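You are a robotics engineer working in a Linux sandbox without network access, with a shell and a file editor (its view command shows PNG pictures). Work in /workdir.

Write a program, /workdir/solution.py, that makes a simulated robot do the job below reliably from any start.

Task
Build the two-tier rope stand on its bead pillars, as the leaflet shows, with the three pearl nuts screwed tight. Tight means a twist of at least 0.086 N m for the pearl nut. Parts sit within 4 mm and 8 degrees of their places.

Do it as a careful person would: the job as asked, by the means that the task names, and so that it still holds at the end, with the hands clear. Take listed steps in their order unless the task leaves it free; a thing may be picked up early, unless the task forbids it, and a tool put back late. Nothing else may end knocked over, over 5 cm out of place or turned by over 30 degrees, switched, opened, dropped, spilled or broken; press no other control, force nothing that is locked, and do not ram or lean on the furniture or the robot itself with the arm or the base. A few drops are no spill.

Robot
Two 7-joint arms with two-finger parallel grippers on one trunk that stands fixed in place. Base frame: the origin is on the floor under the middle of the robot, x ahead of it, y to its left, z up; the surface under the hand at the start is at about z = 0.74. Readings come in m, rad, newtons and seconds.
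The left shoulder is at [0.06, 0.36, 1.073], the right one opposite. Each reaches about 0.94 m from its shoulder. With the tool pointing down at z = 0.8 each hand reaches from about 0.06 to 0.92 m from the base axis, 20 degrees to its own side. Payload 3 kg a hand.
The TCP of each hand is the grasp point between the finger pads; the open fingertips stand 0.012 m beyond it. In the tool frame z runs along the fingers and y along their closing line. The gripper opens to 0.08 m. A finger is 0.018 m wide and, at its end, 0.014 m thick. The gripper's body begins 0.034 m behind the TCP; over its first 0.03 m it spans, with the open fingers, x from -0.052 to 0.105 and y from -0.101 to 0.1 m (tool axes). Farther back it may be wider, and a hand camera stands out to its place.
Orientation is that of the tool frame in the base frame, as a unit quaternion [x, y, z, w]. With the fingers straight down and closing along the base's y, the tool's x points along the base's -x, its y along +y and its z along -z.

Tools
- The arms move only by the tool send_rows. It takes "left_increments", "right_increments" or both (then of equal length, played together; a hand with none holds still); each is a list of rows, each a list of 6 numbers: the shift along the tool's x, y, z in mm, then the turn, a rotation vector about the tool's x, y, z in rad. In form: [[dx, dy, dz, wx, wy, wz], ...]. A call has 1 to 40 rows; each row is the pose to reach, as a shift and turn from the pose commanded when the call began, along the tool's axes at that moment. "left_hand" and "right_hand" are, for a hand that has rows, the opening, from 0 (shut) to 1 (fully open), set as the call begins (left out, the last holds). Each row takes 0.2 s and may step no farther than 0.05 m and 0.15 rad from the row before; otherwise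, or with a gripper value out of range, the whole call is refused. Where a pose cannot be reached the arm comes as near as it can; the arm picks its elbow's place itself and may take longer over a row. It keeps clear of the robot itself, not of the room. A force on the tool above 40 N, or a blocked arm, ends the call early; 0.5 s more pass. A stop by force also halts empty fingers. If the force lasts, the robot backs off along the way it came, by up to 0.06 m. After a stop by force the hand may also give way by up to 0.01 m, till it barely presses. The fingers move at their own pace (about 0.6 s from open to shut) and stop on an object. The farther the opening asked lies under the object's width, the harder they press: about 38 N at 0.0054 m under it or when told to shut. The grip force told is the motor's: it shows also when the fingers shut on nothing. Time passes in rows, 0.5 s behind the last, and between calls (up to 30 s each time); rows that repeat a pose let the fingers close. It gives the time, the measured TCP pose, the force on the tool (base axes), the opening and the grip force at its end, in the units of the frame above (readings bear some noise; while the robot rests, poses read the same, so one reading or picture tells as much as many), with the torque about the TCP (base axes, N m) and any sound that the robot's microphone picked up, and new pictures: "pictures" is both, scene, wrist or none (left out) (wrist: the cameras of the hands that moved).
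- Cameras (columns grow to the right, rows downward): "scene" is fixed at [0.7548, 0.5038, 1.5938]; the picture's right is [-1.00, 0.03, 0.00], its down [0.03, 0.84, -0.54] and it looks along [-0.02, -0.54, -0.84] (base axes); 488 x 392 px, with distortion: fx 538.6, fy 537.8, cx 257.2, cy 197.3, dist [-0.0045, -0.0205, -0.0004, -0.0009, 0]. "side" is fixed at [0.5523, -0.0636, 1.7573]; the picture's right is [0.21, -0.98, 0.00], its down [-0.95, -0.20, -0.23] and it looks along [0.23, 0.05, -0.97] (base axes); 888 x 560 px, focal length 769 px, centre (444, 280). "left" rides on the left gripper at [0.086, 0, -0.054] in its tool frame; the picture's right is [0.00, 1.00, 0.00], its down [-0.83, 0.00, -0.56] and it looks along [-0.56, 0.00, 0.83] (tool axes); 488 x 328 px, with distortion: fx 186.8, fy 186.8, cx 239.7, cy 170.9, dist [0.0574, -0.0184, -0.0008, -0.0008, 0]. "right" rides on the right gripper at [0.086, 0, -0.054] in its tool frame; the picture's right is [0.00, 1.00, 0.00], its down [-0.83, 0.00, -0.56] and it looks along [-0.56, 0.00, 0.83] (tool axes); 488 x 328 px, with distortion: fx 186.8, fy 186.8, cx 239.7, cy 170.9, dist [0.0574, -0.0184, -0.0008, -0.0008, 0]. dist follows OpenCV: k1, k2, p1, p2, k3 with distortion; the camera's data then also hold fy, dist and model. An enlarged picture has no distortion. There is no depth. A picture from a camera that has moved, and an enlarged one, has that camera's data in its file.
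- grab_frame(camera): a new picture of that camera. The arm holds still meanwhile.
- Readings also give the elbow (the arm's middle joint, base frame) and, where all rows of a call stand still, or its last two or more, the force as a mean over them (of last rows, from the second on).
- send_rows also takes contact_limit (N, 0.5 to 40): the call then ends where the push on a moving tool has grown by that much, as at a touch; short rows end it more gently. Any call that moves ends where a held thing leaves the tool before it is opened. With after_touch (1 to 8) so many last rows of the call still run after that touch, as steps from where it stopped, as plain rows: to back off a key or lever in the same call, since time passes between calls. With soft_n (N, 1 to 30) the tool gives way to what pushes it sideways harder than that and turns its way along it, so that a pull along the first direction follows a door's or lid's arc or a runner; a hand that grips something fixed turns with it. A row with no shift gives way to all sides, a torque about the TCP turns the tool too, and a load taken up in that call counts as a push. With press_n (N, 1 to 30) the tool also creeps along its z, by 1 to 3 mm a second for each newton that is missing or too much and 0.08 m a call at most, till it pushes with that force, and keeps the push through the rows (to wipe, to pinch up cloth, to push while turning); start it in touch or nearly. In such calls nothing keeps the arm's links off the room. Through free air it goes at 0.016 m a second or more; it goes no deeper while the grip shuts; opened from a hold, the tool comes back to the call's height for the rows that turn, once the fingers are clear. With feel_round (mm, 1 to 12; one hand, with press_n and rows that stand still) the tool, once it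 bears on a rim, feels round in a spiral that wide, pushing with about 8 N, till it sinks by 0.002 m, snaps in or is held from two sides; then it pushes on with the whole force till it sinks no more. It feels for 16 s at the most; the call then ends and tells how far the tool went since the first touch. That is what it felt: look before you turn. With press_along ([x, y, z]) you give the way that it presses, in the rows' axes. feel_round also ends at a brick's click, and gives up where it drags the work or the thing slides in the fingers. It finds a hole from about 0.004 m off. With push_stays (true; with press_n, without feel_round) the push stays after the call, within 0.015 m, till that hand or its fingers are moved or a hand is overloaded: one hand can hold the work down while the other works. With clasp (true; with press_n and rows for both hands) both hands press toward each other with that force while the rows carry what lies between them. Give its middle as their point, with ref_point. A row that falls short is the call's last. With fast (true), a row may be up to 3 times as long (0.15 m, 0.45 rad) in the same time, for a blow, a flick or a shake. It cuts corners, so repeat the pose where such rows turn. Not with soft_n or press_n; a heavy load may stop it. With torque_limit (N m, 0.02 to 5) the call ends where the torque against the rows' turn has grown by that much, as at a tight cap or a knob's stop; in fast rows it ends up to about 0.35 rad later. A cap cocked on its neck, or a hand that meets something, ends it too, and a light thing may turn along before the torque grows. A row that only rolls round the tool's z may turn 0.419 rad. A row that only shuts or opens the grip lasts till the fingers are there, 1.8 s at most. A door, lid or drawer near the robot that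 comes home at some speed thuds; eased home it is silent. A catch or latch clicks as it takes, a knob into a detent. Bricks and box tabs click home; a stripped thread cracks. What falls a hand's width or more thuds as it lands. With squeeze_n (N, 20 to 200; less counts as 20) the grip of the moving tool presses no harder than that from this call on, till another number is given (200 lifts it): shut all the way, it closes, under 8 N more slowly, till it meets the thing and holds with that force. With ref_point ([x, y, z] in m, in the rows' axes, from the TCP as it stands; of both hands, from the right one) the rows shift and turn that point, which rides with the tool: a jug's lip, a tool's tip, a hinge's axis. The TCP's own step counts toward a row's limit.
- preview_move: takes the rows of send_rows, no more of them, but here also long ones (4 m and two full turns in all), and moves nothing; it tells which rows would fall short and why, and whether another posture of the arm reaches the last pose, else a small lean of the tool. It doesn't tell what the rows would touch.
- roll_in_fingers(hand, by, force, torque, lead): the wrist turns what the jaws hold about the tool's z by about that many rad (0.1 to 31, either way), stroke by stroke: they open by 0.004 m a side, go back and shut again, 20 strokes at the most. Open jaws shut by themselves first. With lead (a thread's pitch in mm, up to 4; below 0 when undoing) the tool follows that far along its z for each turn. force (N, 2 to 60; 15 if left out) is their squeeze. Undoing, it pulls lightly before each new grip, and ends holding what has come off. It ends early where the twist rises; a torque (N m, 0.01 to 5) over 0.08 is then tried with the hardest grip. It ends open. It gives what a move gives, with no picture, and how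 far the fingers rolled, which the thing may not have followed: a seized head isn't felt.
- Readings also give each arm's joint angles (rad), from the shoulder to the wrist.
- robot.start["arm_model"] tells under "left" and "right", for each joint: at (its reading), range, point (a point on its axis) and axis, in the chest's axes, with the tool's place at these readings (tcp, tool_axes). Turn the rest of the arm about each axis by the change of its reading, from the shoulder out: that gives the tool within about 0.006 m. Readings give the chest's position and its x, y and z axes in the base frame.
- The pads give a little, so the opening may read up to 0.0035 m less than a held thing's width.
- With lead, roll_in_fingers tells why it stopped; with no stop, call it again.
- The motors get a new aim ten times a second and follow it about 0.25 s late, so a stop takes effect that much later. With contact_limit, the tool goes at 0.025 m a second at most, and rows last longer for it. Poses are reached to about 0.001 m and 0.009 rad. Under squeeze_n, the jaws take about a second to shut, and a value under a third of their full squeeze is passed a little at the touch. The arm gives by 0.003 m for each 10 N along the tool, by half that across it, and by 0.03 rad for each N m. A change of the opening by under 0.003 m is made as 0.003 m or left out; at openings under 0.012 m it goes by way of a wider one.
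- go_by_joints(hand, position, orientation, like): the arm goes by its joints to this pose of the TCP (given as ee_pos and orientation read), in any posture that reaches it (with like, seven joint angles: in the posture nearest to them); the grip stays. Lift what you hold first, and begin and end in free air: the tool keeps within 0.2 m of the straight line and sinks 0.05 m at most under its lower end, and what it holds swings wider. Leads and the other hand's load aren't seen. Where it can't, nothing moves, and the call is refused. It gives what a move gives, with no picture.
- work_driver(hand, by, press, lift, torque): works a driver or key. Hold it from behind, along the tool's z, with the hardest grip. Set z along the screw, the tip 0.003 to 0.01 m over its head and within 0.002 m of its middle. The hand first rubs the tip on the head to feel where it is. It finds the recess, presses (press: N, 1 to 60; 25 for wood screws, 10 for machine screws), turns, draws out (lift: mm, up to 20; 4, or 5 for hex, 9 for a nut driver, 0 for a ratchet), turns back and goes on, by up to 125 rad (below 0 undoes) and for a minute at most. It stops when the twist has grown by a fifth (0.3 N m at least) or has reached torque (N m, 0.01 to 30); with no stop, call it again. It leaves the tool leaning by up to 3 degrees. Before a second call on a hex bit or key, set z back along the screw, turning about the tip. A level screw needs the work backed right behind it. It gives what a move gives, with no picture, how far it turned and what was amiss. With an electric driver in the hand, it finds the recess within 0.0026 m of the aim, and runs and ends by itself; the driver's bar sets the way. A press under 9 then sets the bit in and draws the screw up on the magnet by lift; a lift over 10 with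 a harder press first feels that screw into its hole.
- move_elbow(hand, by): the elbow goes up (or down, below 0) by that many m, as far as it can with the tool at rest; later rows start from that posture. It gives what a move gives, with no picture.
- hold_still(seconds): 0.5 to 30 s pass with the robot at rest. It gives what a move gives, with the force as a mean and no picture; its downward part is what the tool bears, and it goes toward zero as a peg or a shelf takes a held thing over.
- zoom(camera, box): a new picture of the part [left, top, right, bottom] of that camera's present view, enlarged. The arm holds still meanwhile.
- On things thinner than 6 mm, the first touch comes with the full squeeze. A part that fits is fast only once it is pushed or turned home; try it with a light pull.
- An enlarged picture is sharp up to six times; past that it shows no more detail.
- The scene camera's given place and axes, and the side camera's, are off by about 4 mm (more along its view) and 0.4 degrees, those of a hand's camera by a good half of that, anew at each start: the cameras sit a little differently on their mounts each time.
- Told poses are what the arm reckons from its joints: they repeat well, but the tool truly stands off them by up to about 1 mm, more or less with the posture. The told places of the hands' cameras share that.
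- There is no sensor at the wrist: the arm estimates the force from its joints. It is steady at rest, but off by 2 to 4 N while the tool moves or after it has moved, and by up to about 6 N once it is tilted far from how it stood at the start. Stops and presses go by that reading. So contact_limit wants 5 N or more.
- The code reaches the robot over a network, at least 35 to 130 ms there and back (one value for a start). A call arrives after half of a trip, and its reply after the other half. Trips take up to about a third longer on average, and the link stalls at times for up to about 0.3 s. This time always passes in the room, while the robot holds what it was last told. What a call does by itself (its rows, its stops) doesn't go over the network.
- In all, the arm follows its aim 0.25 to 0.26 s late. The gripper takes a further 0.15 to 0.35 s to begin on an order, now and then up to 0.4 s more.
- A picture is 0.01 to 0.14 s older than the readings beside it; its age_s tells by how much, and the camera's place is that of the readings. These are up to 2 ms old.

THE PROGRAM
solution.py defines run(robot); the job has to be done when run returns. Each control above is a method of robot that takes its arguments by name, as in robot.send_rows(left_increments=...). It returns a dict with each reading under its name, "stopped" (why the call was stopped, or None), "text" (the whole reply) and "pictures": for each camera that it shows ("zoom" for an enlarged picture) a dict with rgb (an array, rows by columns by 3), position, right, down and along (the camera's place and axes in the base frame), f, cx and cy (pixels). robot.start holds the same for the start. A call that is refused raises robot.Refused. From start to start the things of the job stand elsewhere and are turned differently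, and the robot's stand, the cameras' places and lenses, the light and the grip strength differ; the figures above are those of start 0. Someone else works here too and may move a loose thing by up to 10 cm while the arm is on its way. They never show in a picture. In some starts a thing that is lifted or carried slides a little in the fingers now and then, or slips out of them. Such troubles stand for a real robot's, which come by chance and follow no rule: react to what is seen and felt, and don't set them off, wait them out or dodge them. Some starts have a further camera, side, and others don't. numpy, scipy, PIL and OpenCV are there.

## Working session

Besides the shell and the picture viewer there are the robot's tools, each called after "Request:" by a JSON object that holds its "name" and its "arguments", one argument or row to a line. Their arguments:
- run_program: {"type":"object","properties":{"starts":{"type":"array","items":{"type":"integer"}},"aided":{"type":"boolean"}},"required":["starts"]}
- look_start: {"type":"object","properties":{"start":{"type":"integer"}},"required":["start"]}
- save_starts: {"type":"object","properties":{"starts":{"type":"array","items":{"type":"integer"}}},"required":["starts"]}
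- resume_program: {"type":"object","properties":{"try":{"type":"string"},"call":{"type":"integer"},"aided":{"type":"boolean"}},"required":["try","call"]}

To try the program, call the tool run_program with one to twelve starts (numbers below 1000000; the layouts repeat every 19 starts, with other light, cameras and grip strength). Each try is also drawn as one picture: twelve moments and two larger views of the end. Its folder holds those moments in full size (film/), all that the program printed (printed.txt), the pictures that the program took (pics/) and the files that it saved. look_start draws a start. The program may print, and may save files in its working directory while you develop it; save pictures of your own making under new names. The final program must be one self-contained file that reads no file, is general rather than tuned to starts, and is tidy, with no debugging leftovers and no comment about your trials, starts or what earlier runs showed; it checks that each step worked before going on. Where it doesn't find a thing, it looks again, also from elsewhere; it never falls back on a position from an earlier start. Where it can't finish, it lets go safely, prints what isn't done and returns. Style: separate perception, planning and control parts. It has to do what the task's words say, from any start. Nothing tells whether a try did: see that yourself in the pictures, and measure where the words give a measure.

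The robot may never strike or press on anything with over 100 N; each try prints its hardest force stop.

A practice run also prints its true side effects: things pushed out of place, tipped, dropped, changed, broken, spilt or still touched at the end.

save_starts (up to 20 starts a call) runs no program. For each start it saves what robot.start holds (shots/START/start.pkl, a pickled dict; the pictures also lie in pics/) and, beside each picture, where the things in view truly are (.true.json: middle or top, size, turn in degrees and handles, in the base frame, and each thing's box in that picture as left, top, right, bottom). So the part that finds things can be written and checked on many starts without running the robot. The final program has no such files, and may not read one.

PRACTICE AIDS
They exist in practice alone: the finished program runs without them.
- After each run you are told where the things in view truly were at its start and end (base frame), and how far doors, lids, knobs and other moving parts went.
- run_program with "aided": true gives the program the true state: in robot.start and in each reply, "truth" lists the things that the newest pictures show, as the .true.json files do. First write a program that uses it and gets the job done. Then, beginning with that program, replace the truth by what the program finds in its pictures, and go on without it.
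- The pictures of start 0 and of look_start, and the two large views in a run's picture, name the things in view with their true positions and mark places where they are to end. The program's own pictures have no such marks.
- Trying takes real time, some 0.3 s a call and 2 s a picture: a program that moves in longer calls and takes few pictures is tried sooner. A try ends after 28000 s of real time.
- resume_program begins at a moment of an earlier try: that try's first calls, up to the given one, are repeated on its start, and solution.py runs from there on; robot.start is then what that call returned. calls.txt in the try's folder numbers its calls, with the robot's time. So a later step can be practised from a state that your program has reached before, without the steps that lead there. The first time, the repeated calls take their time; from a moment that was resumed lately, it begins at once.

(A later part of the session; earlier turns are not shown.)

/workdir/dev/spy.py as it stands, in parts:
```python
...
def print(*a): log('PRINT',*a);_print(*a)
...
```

Request:
{"name": "run_program", "arguments": {
  "starts": [2013,2014,2015,2016,2017,2018,2019,2020,2021,2022,2023,2024]
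}}

```text
start 2013: the program ran to its end; ended at 838 s after 653 calls; force stops 0; side effects: none; picture: runs/038_start2013/film.png
truly, at the start (base frame, m): large rope tray middle [0.795, -0.054, 0.801], turned -90.0 degrees; small rope tray middle [0.814, -0.269, 0.76], turned -90.0 degrees; pillar bead middle [0.861, 0.106, 0.762], turned -90.0 degrees; pillar bead middle [0.791, 0.176, 0.762], turned -90.0 degrees; pillar bead middle [0.722, 0.246, 0.762], turned -90.0 degrees; pillar pearl middle [0.791, 0.106, 0.762], turned -90.0 degrees; pillar pearl middle [0.721, 0.176, 0.762], turned -90.0 degrees; pillar pearl middle [0.862, 0.246, 0.762], turned -90.0 degrees; pillar bead middle [0.721, 0.106, 0.762], turned -90.0 degrees; pillar bead middle [0.861, 0.176, 0.762], turned -90.0 degrees; pillar bead middle [0.792, 0.246, 0.762], turned -90.0 degrees; pearl nut middle [0.679, -0.203, 0.767], turned -90.0 degrees; pearl nut middle [0.679, -0.278, 0.767], turned -90.0 degrees; pearl nut middle [0.678, -0.353, 0.767], turned -90.0 degrees; brown work board middle [0.75, -0.054, 0.744], turned -90.0 degrees
truly, at the end (base frame, m): large rope tray middle [0.794, -0.053, 0.801], turned -90.0 degrees; small rope tray middle [0.794, -0.053, 0.848], turned -91.0 degrees; pillar bead middle [0.839, -0.053, 0.824], turned -93.0 degrees; pillar bead middle [0.771, -0.09, 0.824], turned -89.0 degrees; pillar bead middle [0.772, -0.091, 0.772], turned -90.0 degrees; pillar pearl middle [0.773, -0.015, 0.798], turned -88.0 degrees; pillar pearl middle [0.771, -0.09, 0.798], turned -93.0 degrees; pillar pearl middle [0.838, -0.053, 0.798], turned -90.0 degrees; pillar bead middle [0.772, -0.014, 0.772], turned -91.0 degrees; pillar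 bead middle [0.773, -0.014, 0.824], turned -101.0 degrees; pillar bead middle [0.838, -0.052, 0.772], turned -90.0 degrees; pearl nut middle [0.772, -0.091, 0.861], turned -115.0 degrees; pearl nut middle [0.838, -0.053, 0.861], turned -129.0 degrees; pearl nut middle [0.772, -0.014, 0.861], turned -35.0 degrees
Setback: the nut is not tight yet.
The stand is built; its nuts took 0.31, 0.28, 0.22 N m.

start 2014: the program ran to its end; ended at 848 s after 631 calls; force stops 0; side effects: none; picture: runs/038_start2014/film.png
truly, at the start (base frame, m): large rope tray middle [0.8, -0.05, 0.801], turned -90.0 degrees; small rope tray middle [0.82, -0.265, 0.76], turned -90.0 degrees; pillar bead middle [0.865, 0.11, 0.762], turned -90.0 degrees; pillar bead middle [0.795, 0.18, 0.762], turned -90.0 degrees; pillar bead middle [0.725, 0.25, 0.762], turned -90.0 degrees; pillar pearl middle [0.795, 0.11, 0.762], turned -90.0 degrees; pillar pearl middle [0.725, 0.18, 0.762], turned -90.0 degrees; pillar pearl middle [0.865, 0.25, 0.762], turned -90.0 degrees; pillar bead middle [0.725, 0.11, 0.762], turned -90.0 degrees; pillar bead middle [0.865, 0.18, 0.762], turned -90.0 degrees; pillar bead middle [0.795, 0.25, 0.762], turned -90.0 degrees; pearl nut middle [0.685, -0.2, 0.767], turned -90.0 degrees; pearl nut middle [0.685, -0.275, 0.767], turned -90.0 degrees; pearl nut middle [0.685, -0.35, 0.767], turned -90.0 degrees; brown work board middle [0.755, -0.05, 0.744], turned -90.0 degrees; napkin middle [0.926, 0.512, 0.758], its own corners [[0.93, 0.625, 0.741], [0.967, 0.533, 0.741], [0.885, 0.418, 0.741], [0.84, 0.572, 0.741]], 33% lying open
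truly, at the end (base frame, m): large rope tray middle [0.799, -0.051, 0.801], turned -91.0 degrees; small rope tray middle [0.799, -0.05, 0.848], turned -91.0 degrees; pillar bead middle [0.843, -0.052, 0.824], turned -91.0 degrees; pillar bead middle [0.843, -0.051, 0.772], turned -90.0 degrees; pillar bead middle [0.777, -0.012, 0.772], turned -89.0 degrees; pillar pearl middle [0.777, -0.013, 0.798], turned -92.0 degrees; pillar pearl middle [0.777, -0.088, 0.798], turned -91.0 degrees; pillar pearl middle [0.843, -0.052, 0.798], turned -90.0 degrees; pillar bead middle [0.776, -0.089, 0.772], turned -91.0 degrees; pillar bead middle [0.778, -0.012, 0.824], turned -91.0 degrees; pillar bead middle [0.777, -0.089, 0.824], turned -82.0 degrees; pearl nut middle [0.777, -0.089, 0.861], turned -115.0 degrees; pearl nut middle [0.843, -0.051, 0.861], turned -115.0 degrees; pearl nut middle [0.777, -0.012, 0.861], turned -115.0 degrees
Setback: the blue bead is not where it was.
The stand is built; its nuts took 0.23, 0.28, 0.22 N m.

start 2015: the program ran to its end; ended at 872 s after 657 calls; force stops 0; side effects: none; picture: runs/038_start2015/film.png
truly, at the start (base frame, m): large rope tray middle [0.8, -0.05, 0.801], turned -90.0 degrees; small rope tray middle [0.82, -0.265, 0.76], turned -90.0 degrees; pillar bead middle [0.865, 0.11, 0.762], turned -90.0 degrees; pillar bead middle [0.795, 0.18, 0.762], turned -90.0 degrees; pillar bead middle [0.725, 0.25, 0.762], turned -90.0 degrees; pillar pearl middle [0.795, 0.11, 0.762], turned -90.0 degrees; pillar pearl middle [0.725, 0.18, 0.762], turned -90.0 degrees; pillar pearl middle [0.865, 0.25, 0.762], turned -90.0 degrees; pillar bead middle [0.725, 0.11, 0.762], turned -90.0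 degrees; pillar bead middle [0.865, 0.18, 0.762], turned -90.0 degrees; pillar bead middle [0.795, 0.25, 0.762], turned -90.0 degrees; pearl nut middle [0.685, -0.2, 0.767], turned -90.0 degrees; pearl nut middle [0.685, -0.275, 0.767], turned -90.0 degrees; pearl nut middle [0.685, -0.35, 0.767], turned -90.0 degrees; brown work board middle [0.755, -0.05, 0.744], turned -90.0 degrees
truly, at the end (base frame, m): large rope tray middle [0.8, -0.049, 0.801], turned -90.0 degrees; small rope tray middle [0.799, -0.05, 0.848], turned -90.0 degrees; pillar bead middle [0.844, -0.049, 0.824], turned -92.0 degrees; pillar bead middle [0.777, -0.088, 0.824], turned -90.0 degrees; pillar bead middle [0.778, -0.088, 0.772], turned -89.0 degrees; pillar pearl middle [0.778, -0.087, 0.798], turned -43.0 degrees; pillar pearl middle [0.777, -0.011, 0.798], turned -170.0 degrees; pillar pearl middle [0.844, -0.05, 0.798], turned -90.0 degrees; pillar bead middle [0.843, -0.049, 0.772], turned -84.0 degrees; pillar bead middle [0.778, -0.011, 0.824], turned -89.0 degrees; pillar bead middle [0.777, -0.011, 0.772], turned -90.0 degrees; pearl nut middle [0.778, -0.088, 0.861], turned -116.0 degrees; pearl nut middle [0.844, -0.049, 0.861], turned -125.0 degrees; pearl nut middle [0.778, -0.011, 0.861], turned -113.0 degrees
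Setback: the pearl bead slipped out of the fingers.
The stand is built; its nuts took 0.14, 0.24, 0.22 N m.

start 2016: the program ran to its end; ended at 799 s after 630 calls; force stops 0; side effects: none; picture: runs/038_start2016/film.png
truly, at the start (base frame, m): large rope tray middle [0.804, -0.062, 0.801], turned -90.0 degrees; small rope tray middle [0.824, -0.277, 0.76], turned -90.0 degrees; pillar bead middle [0.868, 0.098, 0.762], turned -90.0 degrees; pillar bead middle [0.798, 0.168, 0.762], turned -90.0 degrees; pillar bead middle [0.727, 0.237, 0.762], turned -90.0 degrees; pillar pearl middle [0.798, 0.098, 0.762], turned -90.0 degrees; pillar pearl middle [0.728, 0.167, 0.762], turned -90.0 degrees; pillar pearl middle [0.867, 0.238, 0.762], turned -90.0 degrees; pillar bead middle [0.728, 0.097, 0.762], turned -90.0 degrees; pillar bead middle [0.868, 0.168, 0.762], turned -90.0 degrees; pillar bead middle [0.797, 0.238, 0.762], turned -90.0 degrees; pearl nut middle [0.689, -0.213, 0.767], turned -90.0 degrees; pearl nut middle [0.689, -0.288, 0.767], turned -90.0 degrees; pearl nut middle [0.69, -0.363, 0.767], turned -90.0 degrees; brown work board middle [0.759, -0.063, 0.744], turned -90.0 degrees
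truly, at the end (base frame, m): large rope tray middle [0.803, -0.062, 0.801], turned -90.0 degrees; small rope tray middle [0.802, -0.062, 0.848], turned -90.0 degrees; pillar bead middle [0.847, -0.062, 0.824], turned -90.0 degrees; pillar bead middle [0.781, -0.1, 0.824], turned -90.0 degrees; pillar bead middle [0.781, -0.1, 0.772], turned -89.0 degrees; pillar pearl middle [0.781, -0.024, 0.798], turned -94.0 degrees; pillar pearl middle [0.781, -0.1, 0.798], turned -91.0 degrees; pillar pearl middle [0.846, -0.062, 0.798], turned -88.0 degrees; pillar bead middle [0.847, -0.062, 0.772], turned -89.0 degrees; pillar bead middle [0.782, -0.024, 0.824], turned -84.0 degrees; pillar bead middle [0.78, -0.024, 0.772], turned -90.0 degrees; pearl nut middle [0.781, -0.1, 0.861], turned -114.0 degrees; pearl nut middle [0.847, -0.062, 0.861], turned -164.0 degrees; pearl nut middle [0.781, -0.024, 0.861], turned -114.0 degrees
Setback: the blue bead is not where it was.
The stand is built; its nuts took 0.23, 0.24, 0.31 N m.

start 2017: the program ran to its end; ended at 806 s after 614 calls; force stops 0; side effects: none; picture: runs/038_start2017/film.png
truly, at the start (base frame, m): large rope tray middle [0.8, -0.05, 0.801], turned -90.0 degrees; small rope tray middle [0.82, -0.265, 0.76], turned -90.0 degrees; pillar bead middle [0.865, 0.11, 0.762], turned -90.0 degrees; pillar bead middle [0.795, 0.18, 0.762], turned -90.0 degrees; pillar bead middle [0.725, 0.25, 0.762], turned -90.0 degrees; pillar pearl middle [0.795, 0.11, 0.762], turned -90.0 degrees; pillar pearl middle [0.725, 0.18, 0.762], turned -90.0 degrees; pillar pearl middle [0.865, 0.25, 0.762], turned -90.0 degrees; pillar bead middle [0.725, 0.11, 0.762], turned -90.0 degrees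; pillar bead middle [0.865, 0.18, 0.762], turned -90.0 degrees; pillar bead middle [0.795, 0.25, 0.762], turned -90.0 degrees; pearl nut middle [0.685, -0.2, 0.767], turned -90.0 degrees; pearl nut middle [0.685, -0.275, 0.767], turned -90.0 degrees; pearl nut middle [0.685, -0.35, 0.767], turned -90.0 degrees; brown work board middle [0.755, -0.05, 0.744], turned -90.0 degrees
truly, at the end (base frame, m): large rope tray middle [0.8, -0.05, 0.801], turned -91.0 degrees; small rope tray middle [0.799, -0.05, 0.848], turned -91.0 degrees; pillar bead middle [0.844, -0.051, 0.824], turned -91.0 degrees; pillar bead middle [0.778, -0.089, 0.824], turned -91.0 degrees; pillar bead middle [0.778, -0.087, 0.772], turned -90.0 degrees; pillar pearl middle [0.778, -0.012, 0.798], turned -91.0 degrees; pillar pearl middle [0.778, -0.088, 0.798], turned -96.0 degrees; pillar pearl middle [0.843, -0.051, 0.798], turned -148.0 degrees; pillar bead middle [0.778, -0.012, 0.772], turned -91.0 degrees; pillar bead middle [0.778, -0.012, 0.824], turned -91.0 degrees; pillar bead middle [0.843, -0.05, 0.772], turned -91.0 degrees; pearl nut middle [0.777, -0.088, 0.861], turned -113.0 degrees; pearl nut middle [0.844, -0.051, 0.861], turned -116.0 degrees; pearl nut middle [0.778, -0.012, 0.861], turned -115.0 degrees
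The stand is built; its nuts took 0.27, 0.30, 0.33 N m.

start 2018: the program ran to its end; ended at 888 s after 656 calls; force stops 0; side effects: none; picture: runs/038_start2018/film.png
truly, at the start (base frame, m): large rope tray middle [0.8, -0.05, 0.801], turned -90.0 degrees; small rope tray middle [0.82, -0.265, 0.76], turned -90.0 degrees; pillar bead middle [0.865, 0.11, 0.762], turned -90.0 degrees; pillar bead middle [0.795, 0.18, 0.762], turned -90.0 degrees; pillar bead middle [0.725, 0.25, 0.762], turned -90.0 degrees; pillar pearl middle [0.795, 0.11, 0.762], turned -90.0 degrees; pillar pearl middle [0.725, 0.18, 0.762], turned -90.0 degrees; pillar pearl middle [0.865, 0.25, 0.762], turned -90.0 degrees; pillar bead middle [0.725, 0.11, 0.762], turned -90.0 degrees; pillar bead middle [0.865, 0.18, 0.762], turned -90.0 degrees; pillar bead middle [0.795, 0.25, 0.762], turned -90.0 degrees; pearl nut middle [0.685, -0.2, 0.767], turned -90.0 degrees; pearl nut middle [0.685, -0.275, 0.767], turned -90.0 degrees; pearl nut middle [0.685, -0.35, 0.767], turned -90.0 degrees; brown work board middle [0.755, -0.05, 0.744], turned -90.0 degrees; napkin middle [0.925, 0.513, 0.758], its own corners [[0.93, 0.626, 0.741], [0.967, 0.534, 0.741], [0.885, 0.419, 0.741], [0.84, 0.572, 0.741]], 33% lying open
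truly, at the end (base frame, m): large rope tray middle [0.8, -0.05, 0.801], turned -90.0 degrees; small rope tray middle [0.8, -0.05, 0.848], turned -90.0 degrees; pillar bead middle [0.844, -0.05, 0.824], turned -46.0 degrees; pillar bead middle [0.778, -0.088, 0.824], turned -89.0 degrees; pillar bead middle [0.778, -0.088, 0.772], turned -90.0 degrees; pillar pearl middle [0.777, -0.012, 0.798], turned -96.0 degrees; pillar pearl middle [0.779, -0.088, 0.798], turned -89.0 degrees; pillar pearl middle [0.845, -0.05, 0.798], turned -86.0 degrees; pillar bead middle [0.843, -0.049, 0.772], turned 90.0 degrees; pillar bead middle [0.778, -0.011, 0.824], turned -89.0 degrees; pillar bead middle [0.778, -0.011, 0.772], turned -90.0 degrees; pearl nut middle [0.844, -0.049, 0.861], turned -114.0 degrees; pearl nut middle [0.778, -0.088, 0.861], turned -123.0 degrees; pearl nut middle [0.778, -0.011, 0.861], turned -115.0 degrees
Setback: the blue bead slipped out of the fingers.
Setback: the blue bead slipped out of the fingers.
The stand is built; its nuts took 0.27, 0.37, 0.25 N m.

start 2019: the program ran to its end; ended at 818 s after 617 calls; force stops 0; side effects: none; picture: runs/038_start2019/film.png
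truly, at the start (base frame, m): large rope tray middle [0.787, -0.062, 0.801], turned -90.0 degrees; small rope tray middle [0.807, -0.277, 0.76], turned -90.0 degrees; pillar bead middle [0.852, 0.098, 0.762], turned -90.0 degrees; pillar bead middle [0.782, 0.168, 0.762], turned -90.0 degrees; pillar bead middle [0.712, 0.238, 0.762], turned -90.0 degrees; pillar pearl middle [0.782, 0.098, 0.762], turned -90.0 degrees; pillar pearl middle [0.712, 0.168, 0.762], turned -90.0 degrees; pillar pearl middle [0.852, 0.238, 0.762], turned -90.0 degrees; pillar bead middle [0.712, 0.098, 0.762], turned -90.0 degrees; pillar bead middle [0.852, 0.168, 0.762], turned -90.0 degrees; pillar bead middle [0.782, 0.238, 0.762], turned -90.0 degrees; pearl nut middle [0.672, -0.212, 0.767], turned -90.0 degrees; pearl nut middle [0.672, -0.287, 0.767], turned -90.0 degrees; pearl nut middle [0.672, -0.362, 0.767], turned -90.0 degrees; brown work board middle [0.742, -0.062, 0.744], turned -90.0 degrees
truly, at the end (base frame, m): large rope tray middle [0.789, -0.062, 0.801], turned -90.0 degrees; small rope tray middle [0.788, -0.063, 0.848], turned -90.0 degrees; pillar bead middle [0.832, -0.062, 0.824], turned -89.0 degrees; pillar bead middle [0.767, -0.101, 0.824], turned -90.0 degrees; pillar bead middle [0.767, -0.101, 0.772], turned -90.0 degrees; pillar pearl middle [0.767, -0.024, 0.798], turned -80.0 degrees; pillar pearl middle [0.767, -0.1, 0.798], turned -90.0 degrees; pillar pearl middle [0.832, -0.062, 0.798], turned -89.0 degrees; pillar bead middle [0.766, -0.024, 0.772], turned -90.0 degrees; pillar bead middle [0.766, -0.024, 0.824], turned -89.0 degrees; pillar bead middle [0.832, -0.062, 0.772], turned -89.0 degrees; pearl nut middle [0.767, -0.1,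 0.861], turned -121.0 degrees; pearl nut middle [0.833, -0.062, 0.861], turned -117.0 degrees; pearl nut middle [0.766, -0.024, 0.861], turned -116.0 degrees
The stand is built; its nuts took 0.43, 0.47, 0.38 N m.

start 2020: the program ran to its end; ended at 771 s after 617 calls; force stops 0; side effects: none; picture: runs/038_start2020/film.png
truly, at the start (base frame, m): large rope tray middle [0.789, -0.059, 0.801], turned -89.0 degrees; small rope tray middle [0.812, -0.274, 0.76], turned -89.0 degrees; pillar bead middle [0.851, 0.102, 0.762], turned -89.0 degrees; pillar bead middle [0.78, 0.171, 0.762], turned -89.0 degrees; pillar bead middle [0.709, 0.24, 0.762], turned -89.0 degrees; pillar pearl middle [0.781, 0.101, 0.762], turned -89.0 degrees; pillar pearl middle [0.71, 0.17, 0.762], turned -89.0 degrees; pillar pearl middle [0.849, 0.242, 0.762], turned -89.0 degrees; pillar bead middle [0.711, 0.1, 0.762], turned -89.0 degrees; pillar bead middle [0.85, 0.172, 0.762], turned -89.0 degrees; pillar bead middle [0.779, 0.241, 0.762], turned -89.0 degrees; pearl nut middle [0.676, -0.211, 0.767], turned -89.0 degrees; pearl nut middle [0.677, -0.286, 0.767], turned -89.0 degrees; pearl nut middle [0.678, -0.361, 0.767], turned -89.0 degrees; brown work board middle [0.744, -0.06, 0.744], turned -89.0 degrees
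truly, at the end (base frame, m): large rope tray middle [0.788, -0.057, 0.801], turned -89.0 degrees; small rope tray middle [0.787, -0.058, 0.848], turned -90.0 degrees; pillar bead middle [0.832, -0.057, 0.824], turned -89.0 degrees; pillar bead middle [0.767, -0.096, 0.824], turned -90.0 degrees; pillar bead middle [0.767, -0.096, 0.772], turned -88.0 degrees; pillar pearl middle [0.765, -0.02, 0.798], turned -90.0 degrees; pillar pearl middle [0.767, -0.096, 0.798], turned -90.0 degrees; pillar pearl middle [0.832, -0.056, 0.798], turned -89.0 degrees; pillar bead middle [0.766, -0.02, 0.772], turned -90.0 degrees; pillar bead middle [0.766, -0.02, 0.824], turned -90.0 degrees; pillar bead middle [0.832, -0.056, 0.772], turned -89.0 degrees; pearl nut middle [0.766, -0.096, 0.861], turned -102.0 degrees; pearl nut middle [0.832, -0.057, 0.861], turned -106.0 degrees; pearl nut middle [0.765, -0.02, 0.861], turned -108.0 degrees
The stand is built; its nuts took 0.23, 0.25, 0.26 N m.

start 2021: the program ran to its end; ended at 843 s after 616 calls; force stops 0; side effects: none; picture: runs/038_start2021/film.png
truly, at the start (base frame, m): large rope tray middle [0.8, -0.05, 0.801], turned -90.0 degrees; small rope tray middle [0.82, -0.265, 0.76], turned -90.0 degrees; pillar bead middle [0.865, 0.11, 0.762], turned -90.0 degrees; pillar bead middle [0.795, 0.18, 0.762], turned -90.0 degrees; pillar bead middle [0.725, 0.25, 0.762], turned -90.0 degrees; pillar pearl middle [0.795, 0.11, 0.762], turned -90.0 degrees; pillar pearl middle [0.725, 0.18, 0.762], turned -90.0 degrees; pillar pearl middle [0.865, 0.25, 0.762], turned -90.0 degrees; pillar bead middle [0.725, 0.11, 0.762], turned -90.0 degrees; pillar bead middle [0.865, 0.18, 0.762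], turned -90.0 degrees; pillar bead middle [0.795, 0.25, 0.762], turned -90.0 degrees; pearl nut middle [0.685, -0.2, 0.767], turned -90.0 degrees; pearl nut middle [0.685, -0.275, 0.767], turned -90.0 degrees; pearl nut middle [0.685, -0.35, 0.767], turned -90.0 degrees; brown work board middle [0.755, -0.05, 0.744], turned -90.0 degrees
truly, at the end (base frame, m): large rope tray middle [0.8, -0.05, 0.801], turned -90.0 degrees; small rope tray middle [0.8, -0.05, 0.848], turned -90.0 degrees; pillar bead middle [0.844, -0.05, 0.824], turned -90.0 degrees; pillar bead middle [0.778, -0.088, 0.824], turned -87.0 degrees; pillar bead middle [0.778, -0.088, 0.772], turned -89.0 degrees; pillar pearl middle [0.778, -0.012, 0.798], turned -111.0 degrees; pillar pearl middle [0.778, -0.088, 0.798], turned -89.0 degrees; pillar pearl middle [0.844, -0.05, 0.798], turned -90.0 degrees; pillar bead middle [0.778, -0.012, 0.772], turned -89.0 degrees; pillar bead middle [0.778, -0.012, 0.824], turned -99.0 degrees; pillar bead middle [0.844, -0.05, 0.772], turned -89.0 degrees; pearl nut middle [0.778, -0.088, 0.861], turned -111.0 degrees; pearl nut middle [0.844, -0.05, 0.861], turned -109.0 degrees; pearl nut middle [0.779, -0.012, 0.861], turned -114.0 degrees
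The stand is built; its nuts took 0.34, 0.27, 0.32 N m.

start 2022: the program ran to its end; ended at 828 s after 645 calls; force stops 0; side effects: none; picture: runs/038_start2022/film.png
truly, at the start (base frame, m): large rope tray middle [0.8, -0.05, 0.801], turned -90.0 degrees; small rope tray middle [0.82, -0.265, 0.76], turned -90.0 degrees; pillar bead middle [0.865, 0.11, 0.762], turned -90.0 degrees; pillar bead middle [0.795, 0.18, 0.762], turned -90.0 degrees; pillar bead middle [0.725, 0.25, 0.762], turned -90.0 degrees; pillar pearl middle [0.795, 0.11, 0.762], turned -90.0 degrees; pillar pearl middle [0.725, 0.18, 0.762], turned -90.0 degrees; pillar pearl middle [0.865, 0.25, 0.762], turned -90.0 degrees; pillar bead middle [0.725, 0.11, 0.762], turned -90.0 degrees; pillar bead middle [0.865, 0.18, 0.762], turned -90.0 degrees; pillar bead middle [0.795, 0.25, 0.762], turned -90.0 degrees; pearl nut middle [0.685, -0.2, 0.767], turned -90.0 degrees; pearl nut middle [0.685, -0.275, 0.767], turned -90.0 degrees; pearl nut middle [0.685, -0.35, 0.767], turned -90.0 degrees; brown work board middle [0.755, -0.05, 0.744], turned -90.0 degrees
truly, at the end (base frame, m): large rope tray middle [0.8, -0.05, 0.801], turned -90.0 degrees; small rope tray middle [0.8, -0.049, 0.848], turned -91.0 degrees; pillar bead middle [0.844, -0.05, 0.824], turned -96.0 degrees; pillar bead middle [0.778, -0.012, 0.772], turned 123.0 degrees; pillar bead middle [0.777, -0.088, 0.772], turned -90.0 degrees; pillar pearl middle [0.779, -0.011, 0.798], turned -90.0 degrees; pillar pearl middle [0.778, -0.087, 0.798], turned -94.0 degrees; pillar pearl middle [0.845, -0.049, 0.798], turned -91.0 degrees; pillar bead middle [0.778, -0.088, 0.824], turned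 -101.0 degrees; pillar bead middle [0.779, -0.011, 0.824], turned -85.0 degrees; pillar bead middle [0.844, -0.05, 0.772], turned -88.0 degrees; pearl nut middle [0.778, -0.088, 0.861], turned -110.0 degrees; pearl nut middle [0.844, -0.05, 0.861], turned -135.0 degrees; pearl nut middle [0.778, -0.011, 0.861], turned -111.0 degrees
Setback: the blue bead is not where it was.
Setback: the blue bead slipped out of the fingers.
The stand is built; its nuts took 0.23, 0.35, 0.23 N m.

start 2023: the program ran to its end; ended at 909 s after 673 calls; force stops 0; side effects: none; picture: runs/038_start2023/film.png
truly, at the start (base frame, m): large rope tray middle [0.795, -0.053, 0.801], turned -89.0 degrees; small rope tray middle [0.819, -0.267, 0.76], turned -89.0 degrees; pillar bead middle [0.857, 0.108, 0.762], turned -89.0 degrees; pillar bead middle [0.786, 0.177, 0.762], turned -89.0 degrees; pillar bead middle [0.715, 0.246, 0.762], turned -89.0 degrees; pillar pearl middle [0.787, 0.107, 0.762], turned -89.0 degrees; pillar pearl middle [0.716, 0.176, 0.762], turned -89.0 degrees; pillar pearl middle [0.855, 0.248, 0.762], turned -89.0 degrees; pillar bead middle [0.717, 0.106, 0.762], turned -89.0 degrees; pillar bead middle [0.856, 0.178, 0.762], turned -89.0 degrees; pillar bead middle [0.785, 0.247, 0.762], turned -89.0 degrees; pearl nut middle [0.683, -0.205, 0.767], turned -89.0 degrees; pearl nut middle [0.684, -0.28, 0.767], turned -89.0 degrees; pearl nut middle [0.686, -0.355, 0.767], turned -89.0 degrees; brown work board middle [0.75, -0.054, 0.744], turned -89.0 degrees
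truly, at the end (base frame, m): large rope tray middle [0.795, -0.053, 0.801], turned -90.0 degrees; small rope tray middle [0.795, -0.054, 0.848], turned -90.0 degrees; pillar bead middle [0.838, -0.053, 0.824], turned -89.0 degrees; pillar bead middle [0.773, -0.092, 0.824], turned -89.0 degrees; pillar bead middle [0.773, -0.091, 0.772], turned -89.0 degrees; pillar pearl middle [0.773, -0.092, 0.798], turned -53.0 degrees; pillar pearl middle [0.773, -0.016, 0.798], turned 60.0 degrees; pillar pearl middle [0.839, -0.054, 0.798], turned -89.0 degrees; pillar bead middle [0.772, -0.016, 0.772], turned -92.0 degrees; pillar bead middle [0.773, -0.016, 0.824], turned -90.0 degrees; pillar bead middle [0.838, -0.053, 0.772], turned -89.0 degrees; pearl nut middle [0.773, -0.091, 0.861], turned -119.0 degrees; pearl nut middle [0.839, -0.053, 0.861], turned -116.0 degrees; pearl nut middle [0.773, -0.015, 0.861], turned -132.0 degrees
Setback: the blue bead is not where it was.
The stand is built; its nuts took 0.30, 0.41, 0.39 N m.

start 2024: the program ran to its end; ended at 835 s after 657 calls; force stops 0; side effects: none; picture: runs/038_start2024/film.png
truly, at the start (base frame, m): large rope tray middle [0.798, -0.056, 0.801], turned -90.0 degrees; small rope tray middle [0.817, -0.271, 0.76], turned -90.0 degrees; pillar bead middle [0.863, 0.104, 0.762], turned -90.0 degrees; pillar bead middle [0.793, 0.174, 0.762], turned -90.0 degrees; pillar bead middle [0.723, 0.244, 0.762], turned -90.0 degrees; pillar pearl middle [0.793, 0.104, 0.762], turned -90.0 degrees; pillar pearl middle [0.723, 0.174, 0.762], turned -90.0 degrees; pillar pearl middle [0.863, 0.244, 0.762], turned -90.0 degrees; pillar bead middle [0.723, 0.104, 0.762], turned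 -90.0 degrees; pillar bead middle [0.863, 0.174, 0.762], turned -90.0 degrees; pillar bead middle [0.793, 0.244, 0.762], turned -90.0 degrees; pearl nut middle [0.682, -0.206, 0.767], turned -90.0 degrees; pearl nut middle [0.682, -0.281, 0.767], turned -90.0 degrees; pearl nut middle [0.682, -0.356, 0.767], turned -90.0 degrees; brown work board middle [0.753, -0.056, 0.744], turned -90.0 degrees
truly, at the end (base frame, m): large rope tray middle [0.798, -0.056, 0.801], turned -90.0 degrees; small rope tray middle [0.798, -0.056, 0.848], turned -91.0 degrees; pillar bead middle [0.842, -0.056, 0.824], turned -84.0 degrees; pillar bead middle [0.775, -0.094, 0.824], turned -89.0 degrees; pillar bead middle [0.776, -0.093, 0.772], turned -91.0 degrees; pillar pearl middle [0.776, -0.017, 0.798], turned -94.0 degrees; pillar pearl middle [0.776, -0.093, 0.798], turned -88.0 degrees; pillar pearl middle [0.841, -0.055, 0.798], turned -91.0 degrees; pillar bead middle [0.841, -0.056, 0.772], turned -91.0 degrees; pillar bead middle [0.777, -0.018, 0.824], turned -83.0 degrees; pillar bead middle [0.776, -0.017, 0.772], turned -91.0 degrees; pearl nut middle [0.776, -0.093, 0.861], turned -119.0 degrees; pearl nut middle [0.842, -0.056, 0.861], turned -134.0 degrees; pearl nut middle [0.776, -0.017, 0.861], turned -114.0 degrees
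Setback: the pearl bead is not where it was.
Setback: the nut is not tight yet.
The stand is built; its nuts took 0.26, 0.37, 0.35 N m.
```

View /workdir/runs/038_start2015/film.png

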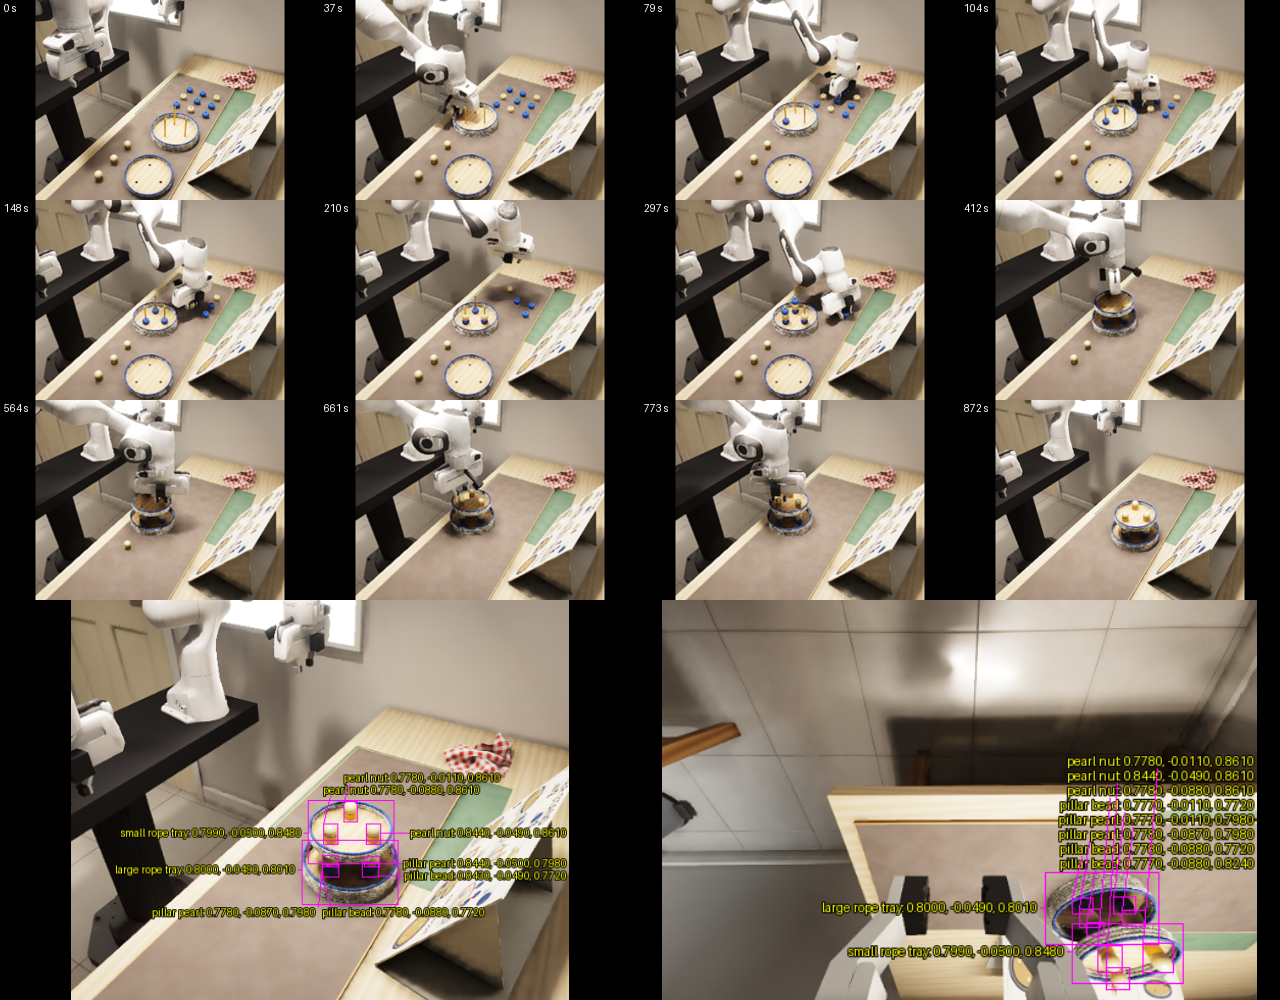

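```bash
cd /workdir && md5sum solution.py runs/038_start2015/solution.py runs/038_start2024/solution.py && grep -nE "^(import|from) " solution.py && grep -nE "#" solution.py | grep -iE "start [0-9]|trial|run [0-9]|earlier|debug|TODO|dev" ; grep -c "print(" solution.py
```

```text
e810d583b45a05f8752f6cd746c0f7b0  solution.py
e810d583b45a05f8752f6cd746c0f7b0  runs/038_start2015/solution.py
e810d583b45a05f8752f6cd746c0f7b0  runs/038_start2024/solution.py
7:from collections import Counter
8:from contextlib import suppress
9:from dataclasses import dataclass, field
10:from functools import cached_property, partial, reduce
11:from itertools import combinations, filterfalse, product
13:import cv2
14:import numpy as np
15:from scipy.spatial.distance import cdist
16:from scipy.spatial.transform import Rotation
3
```

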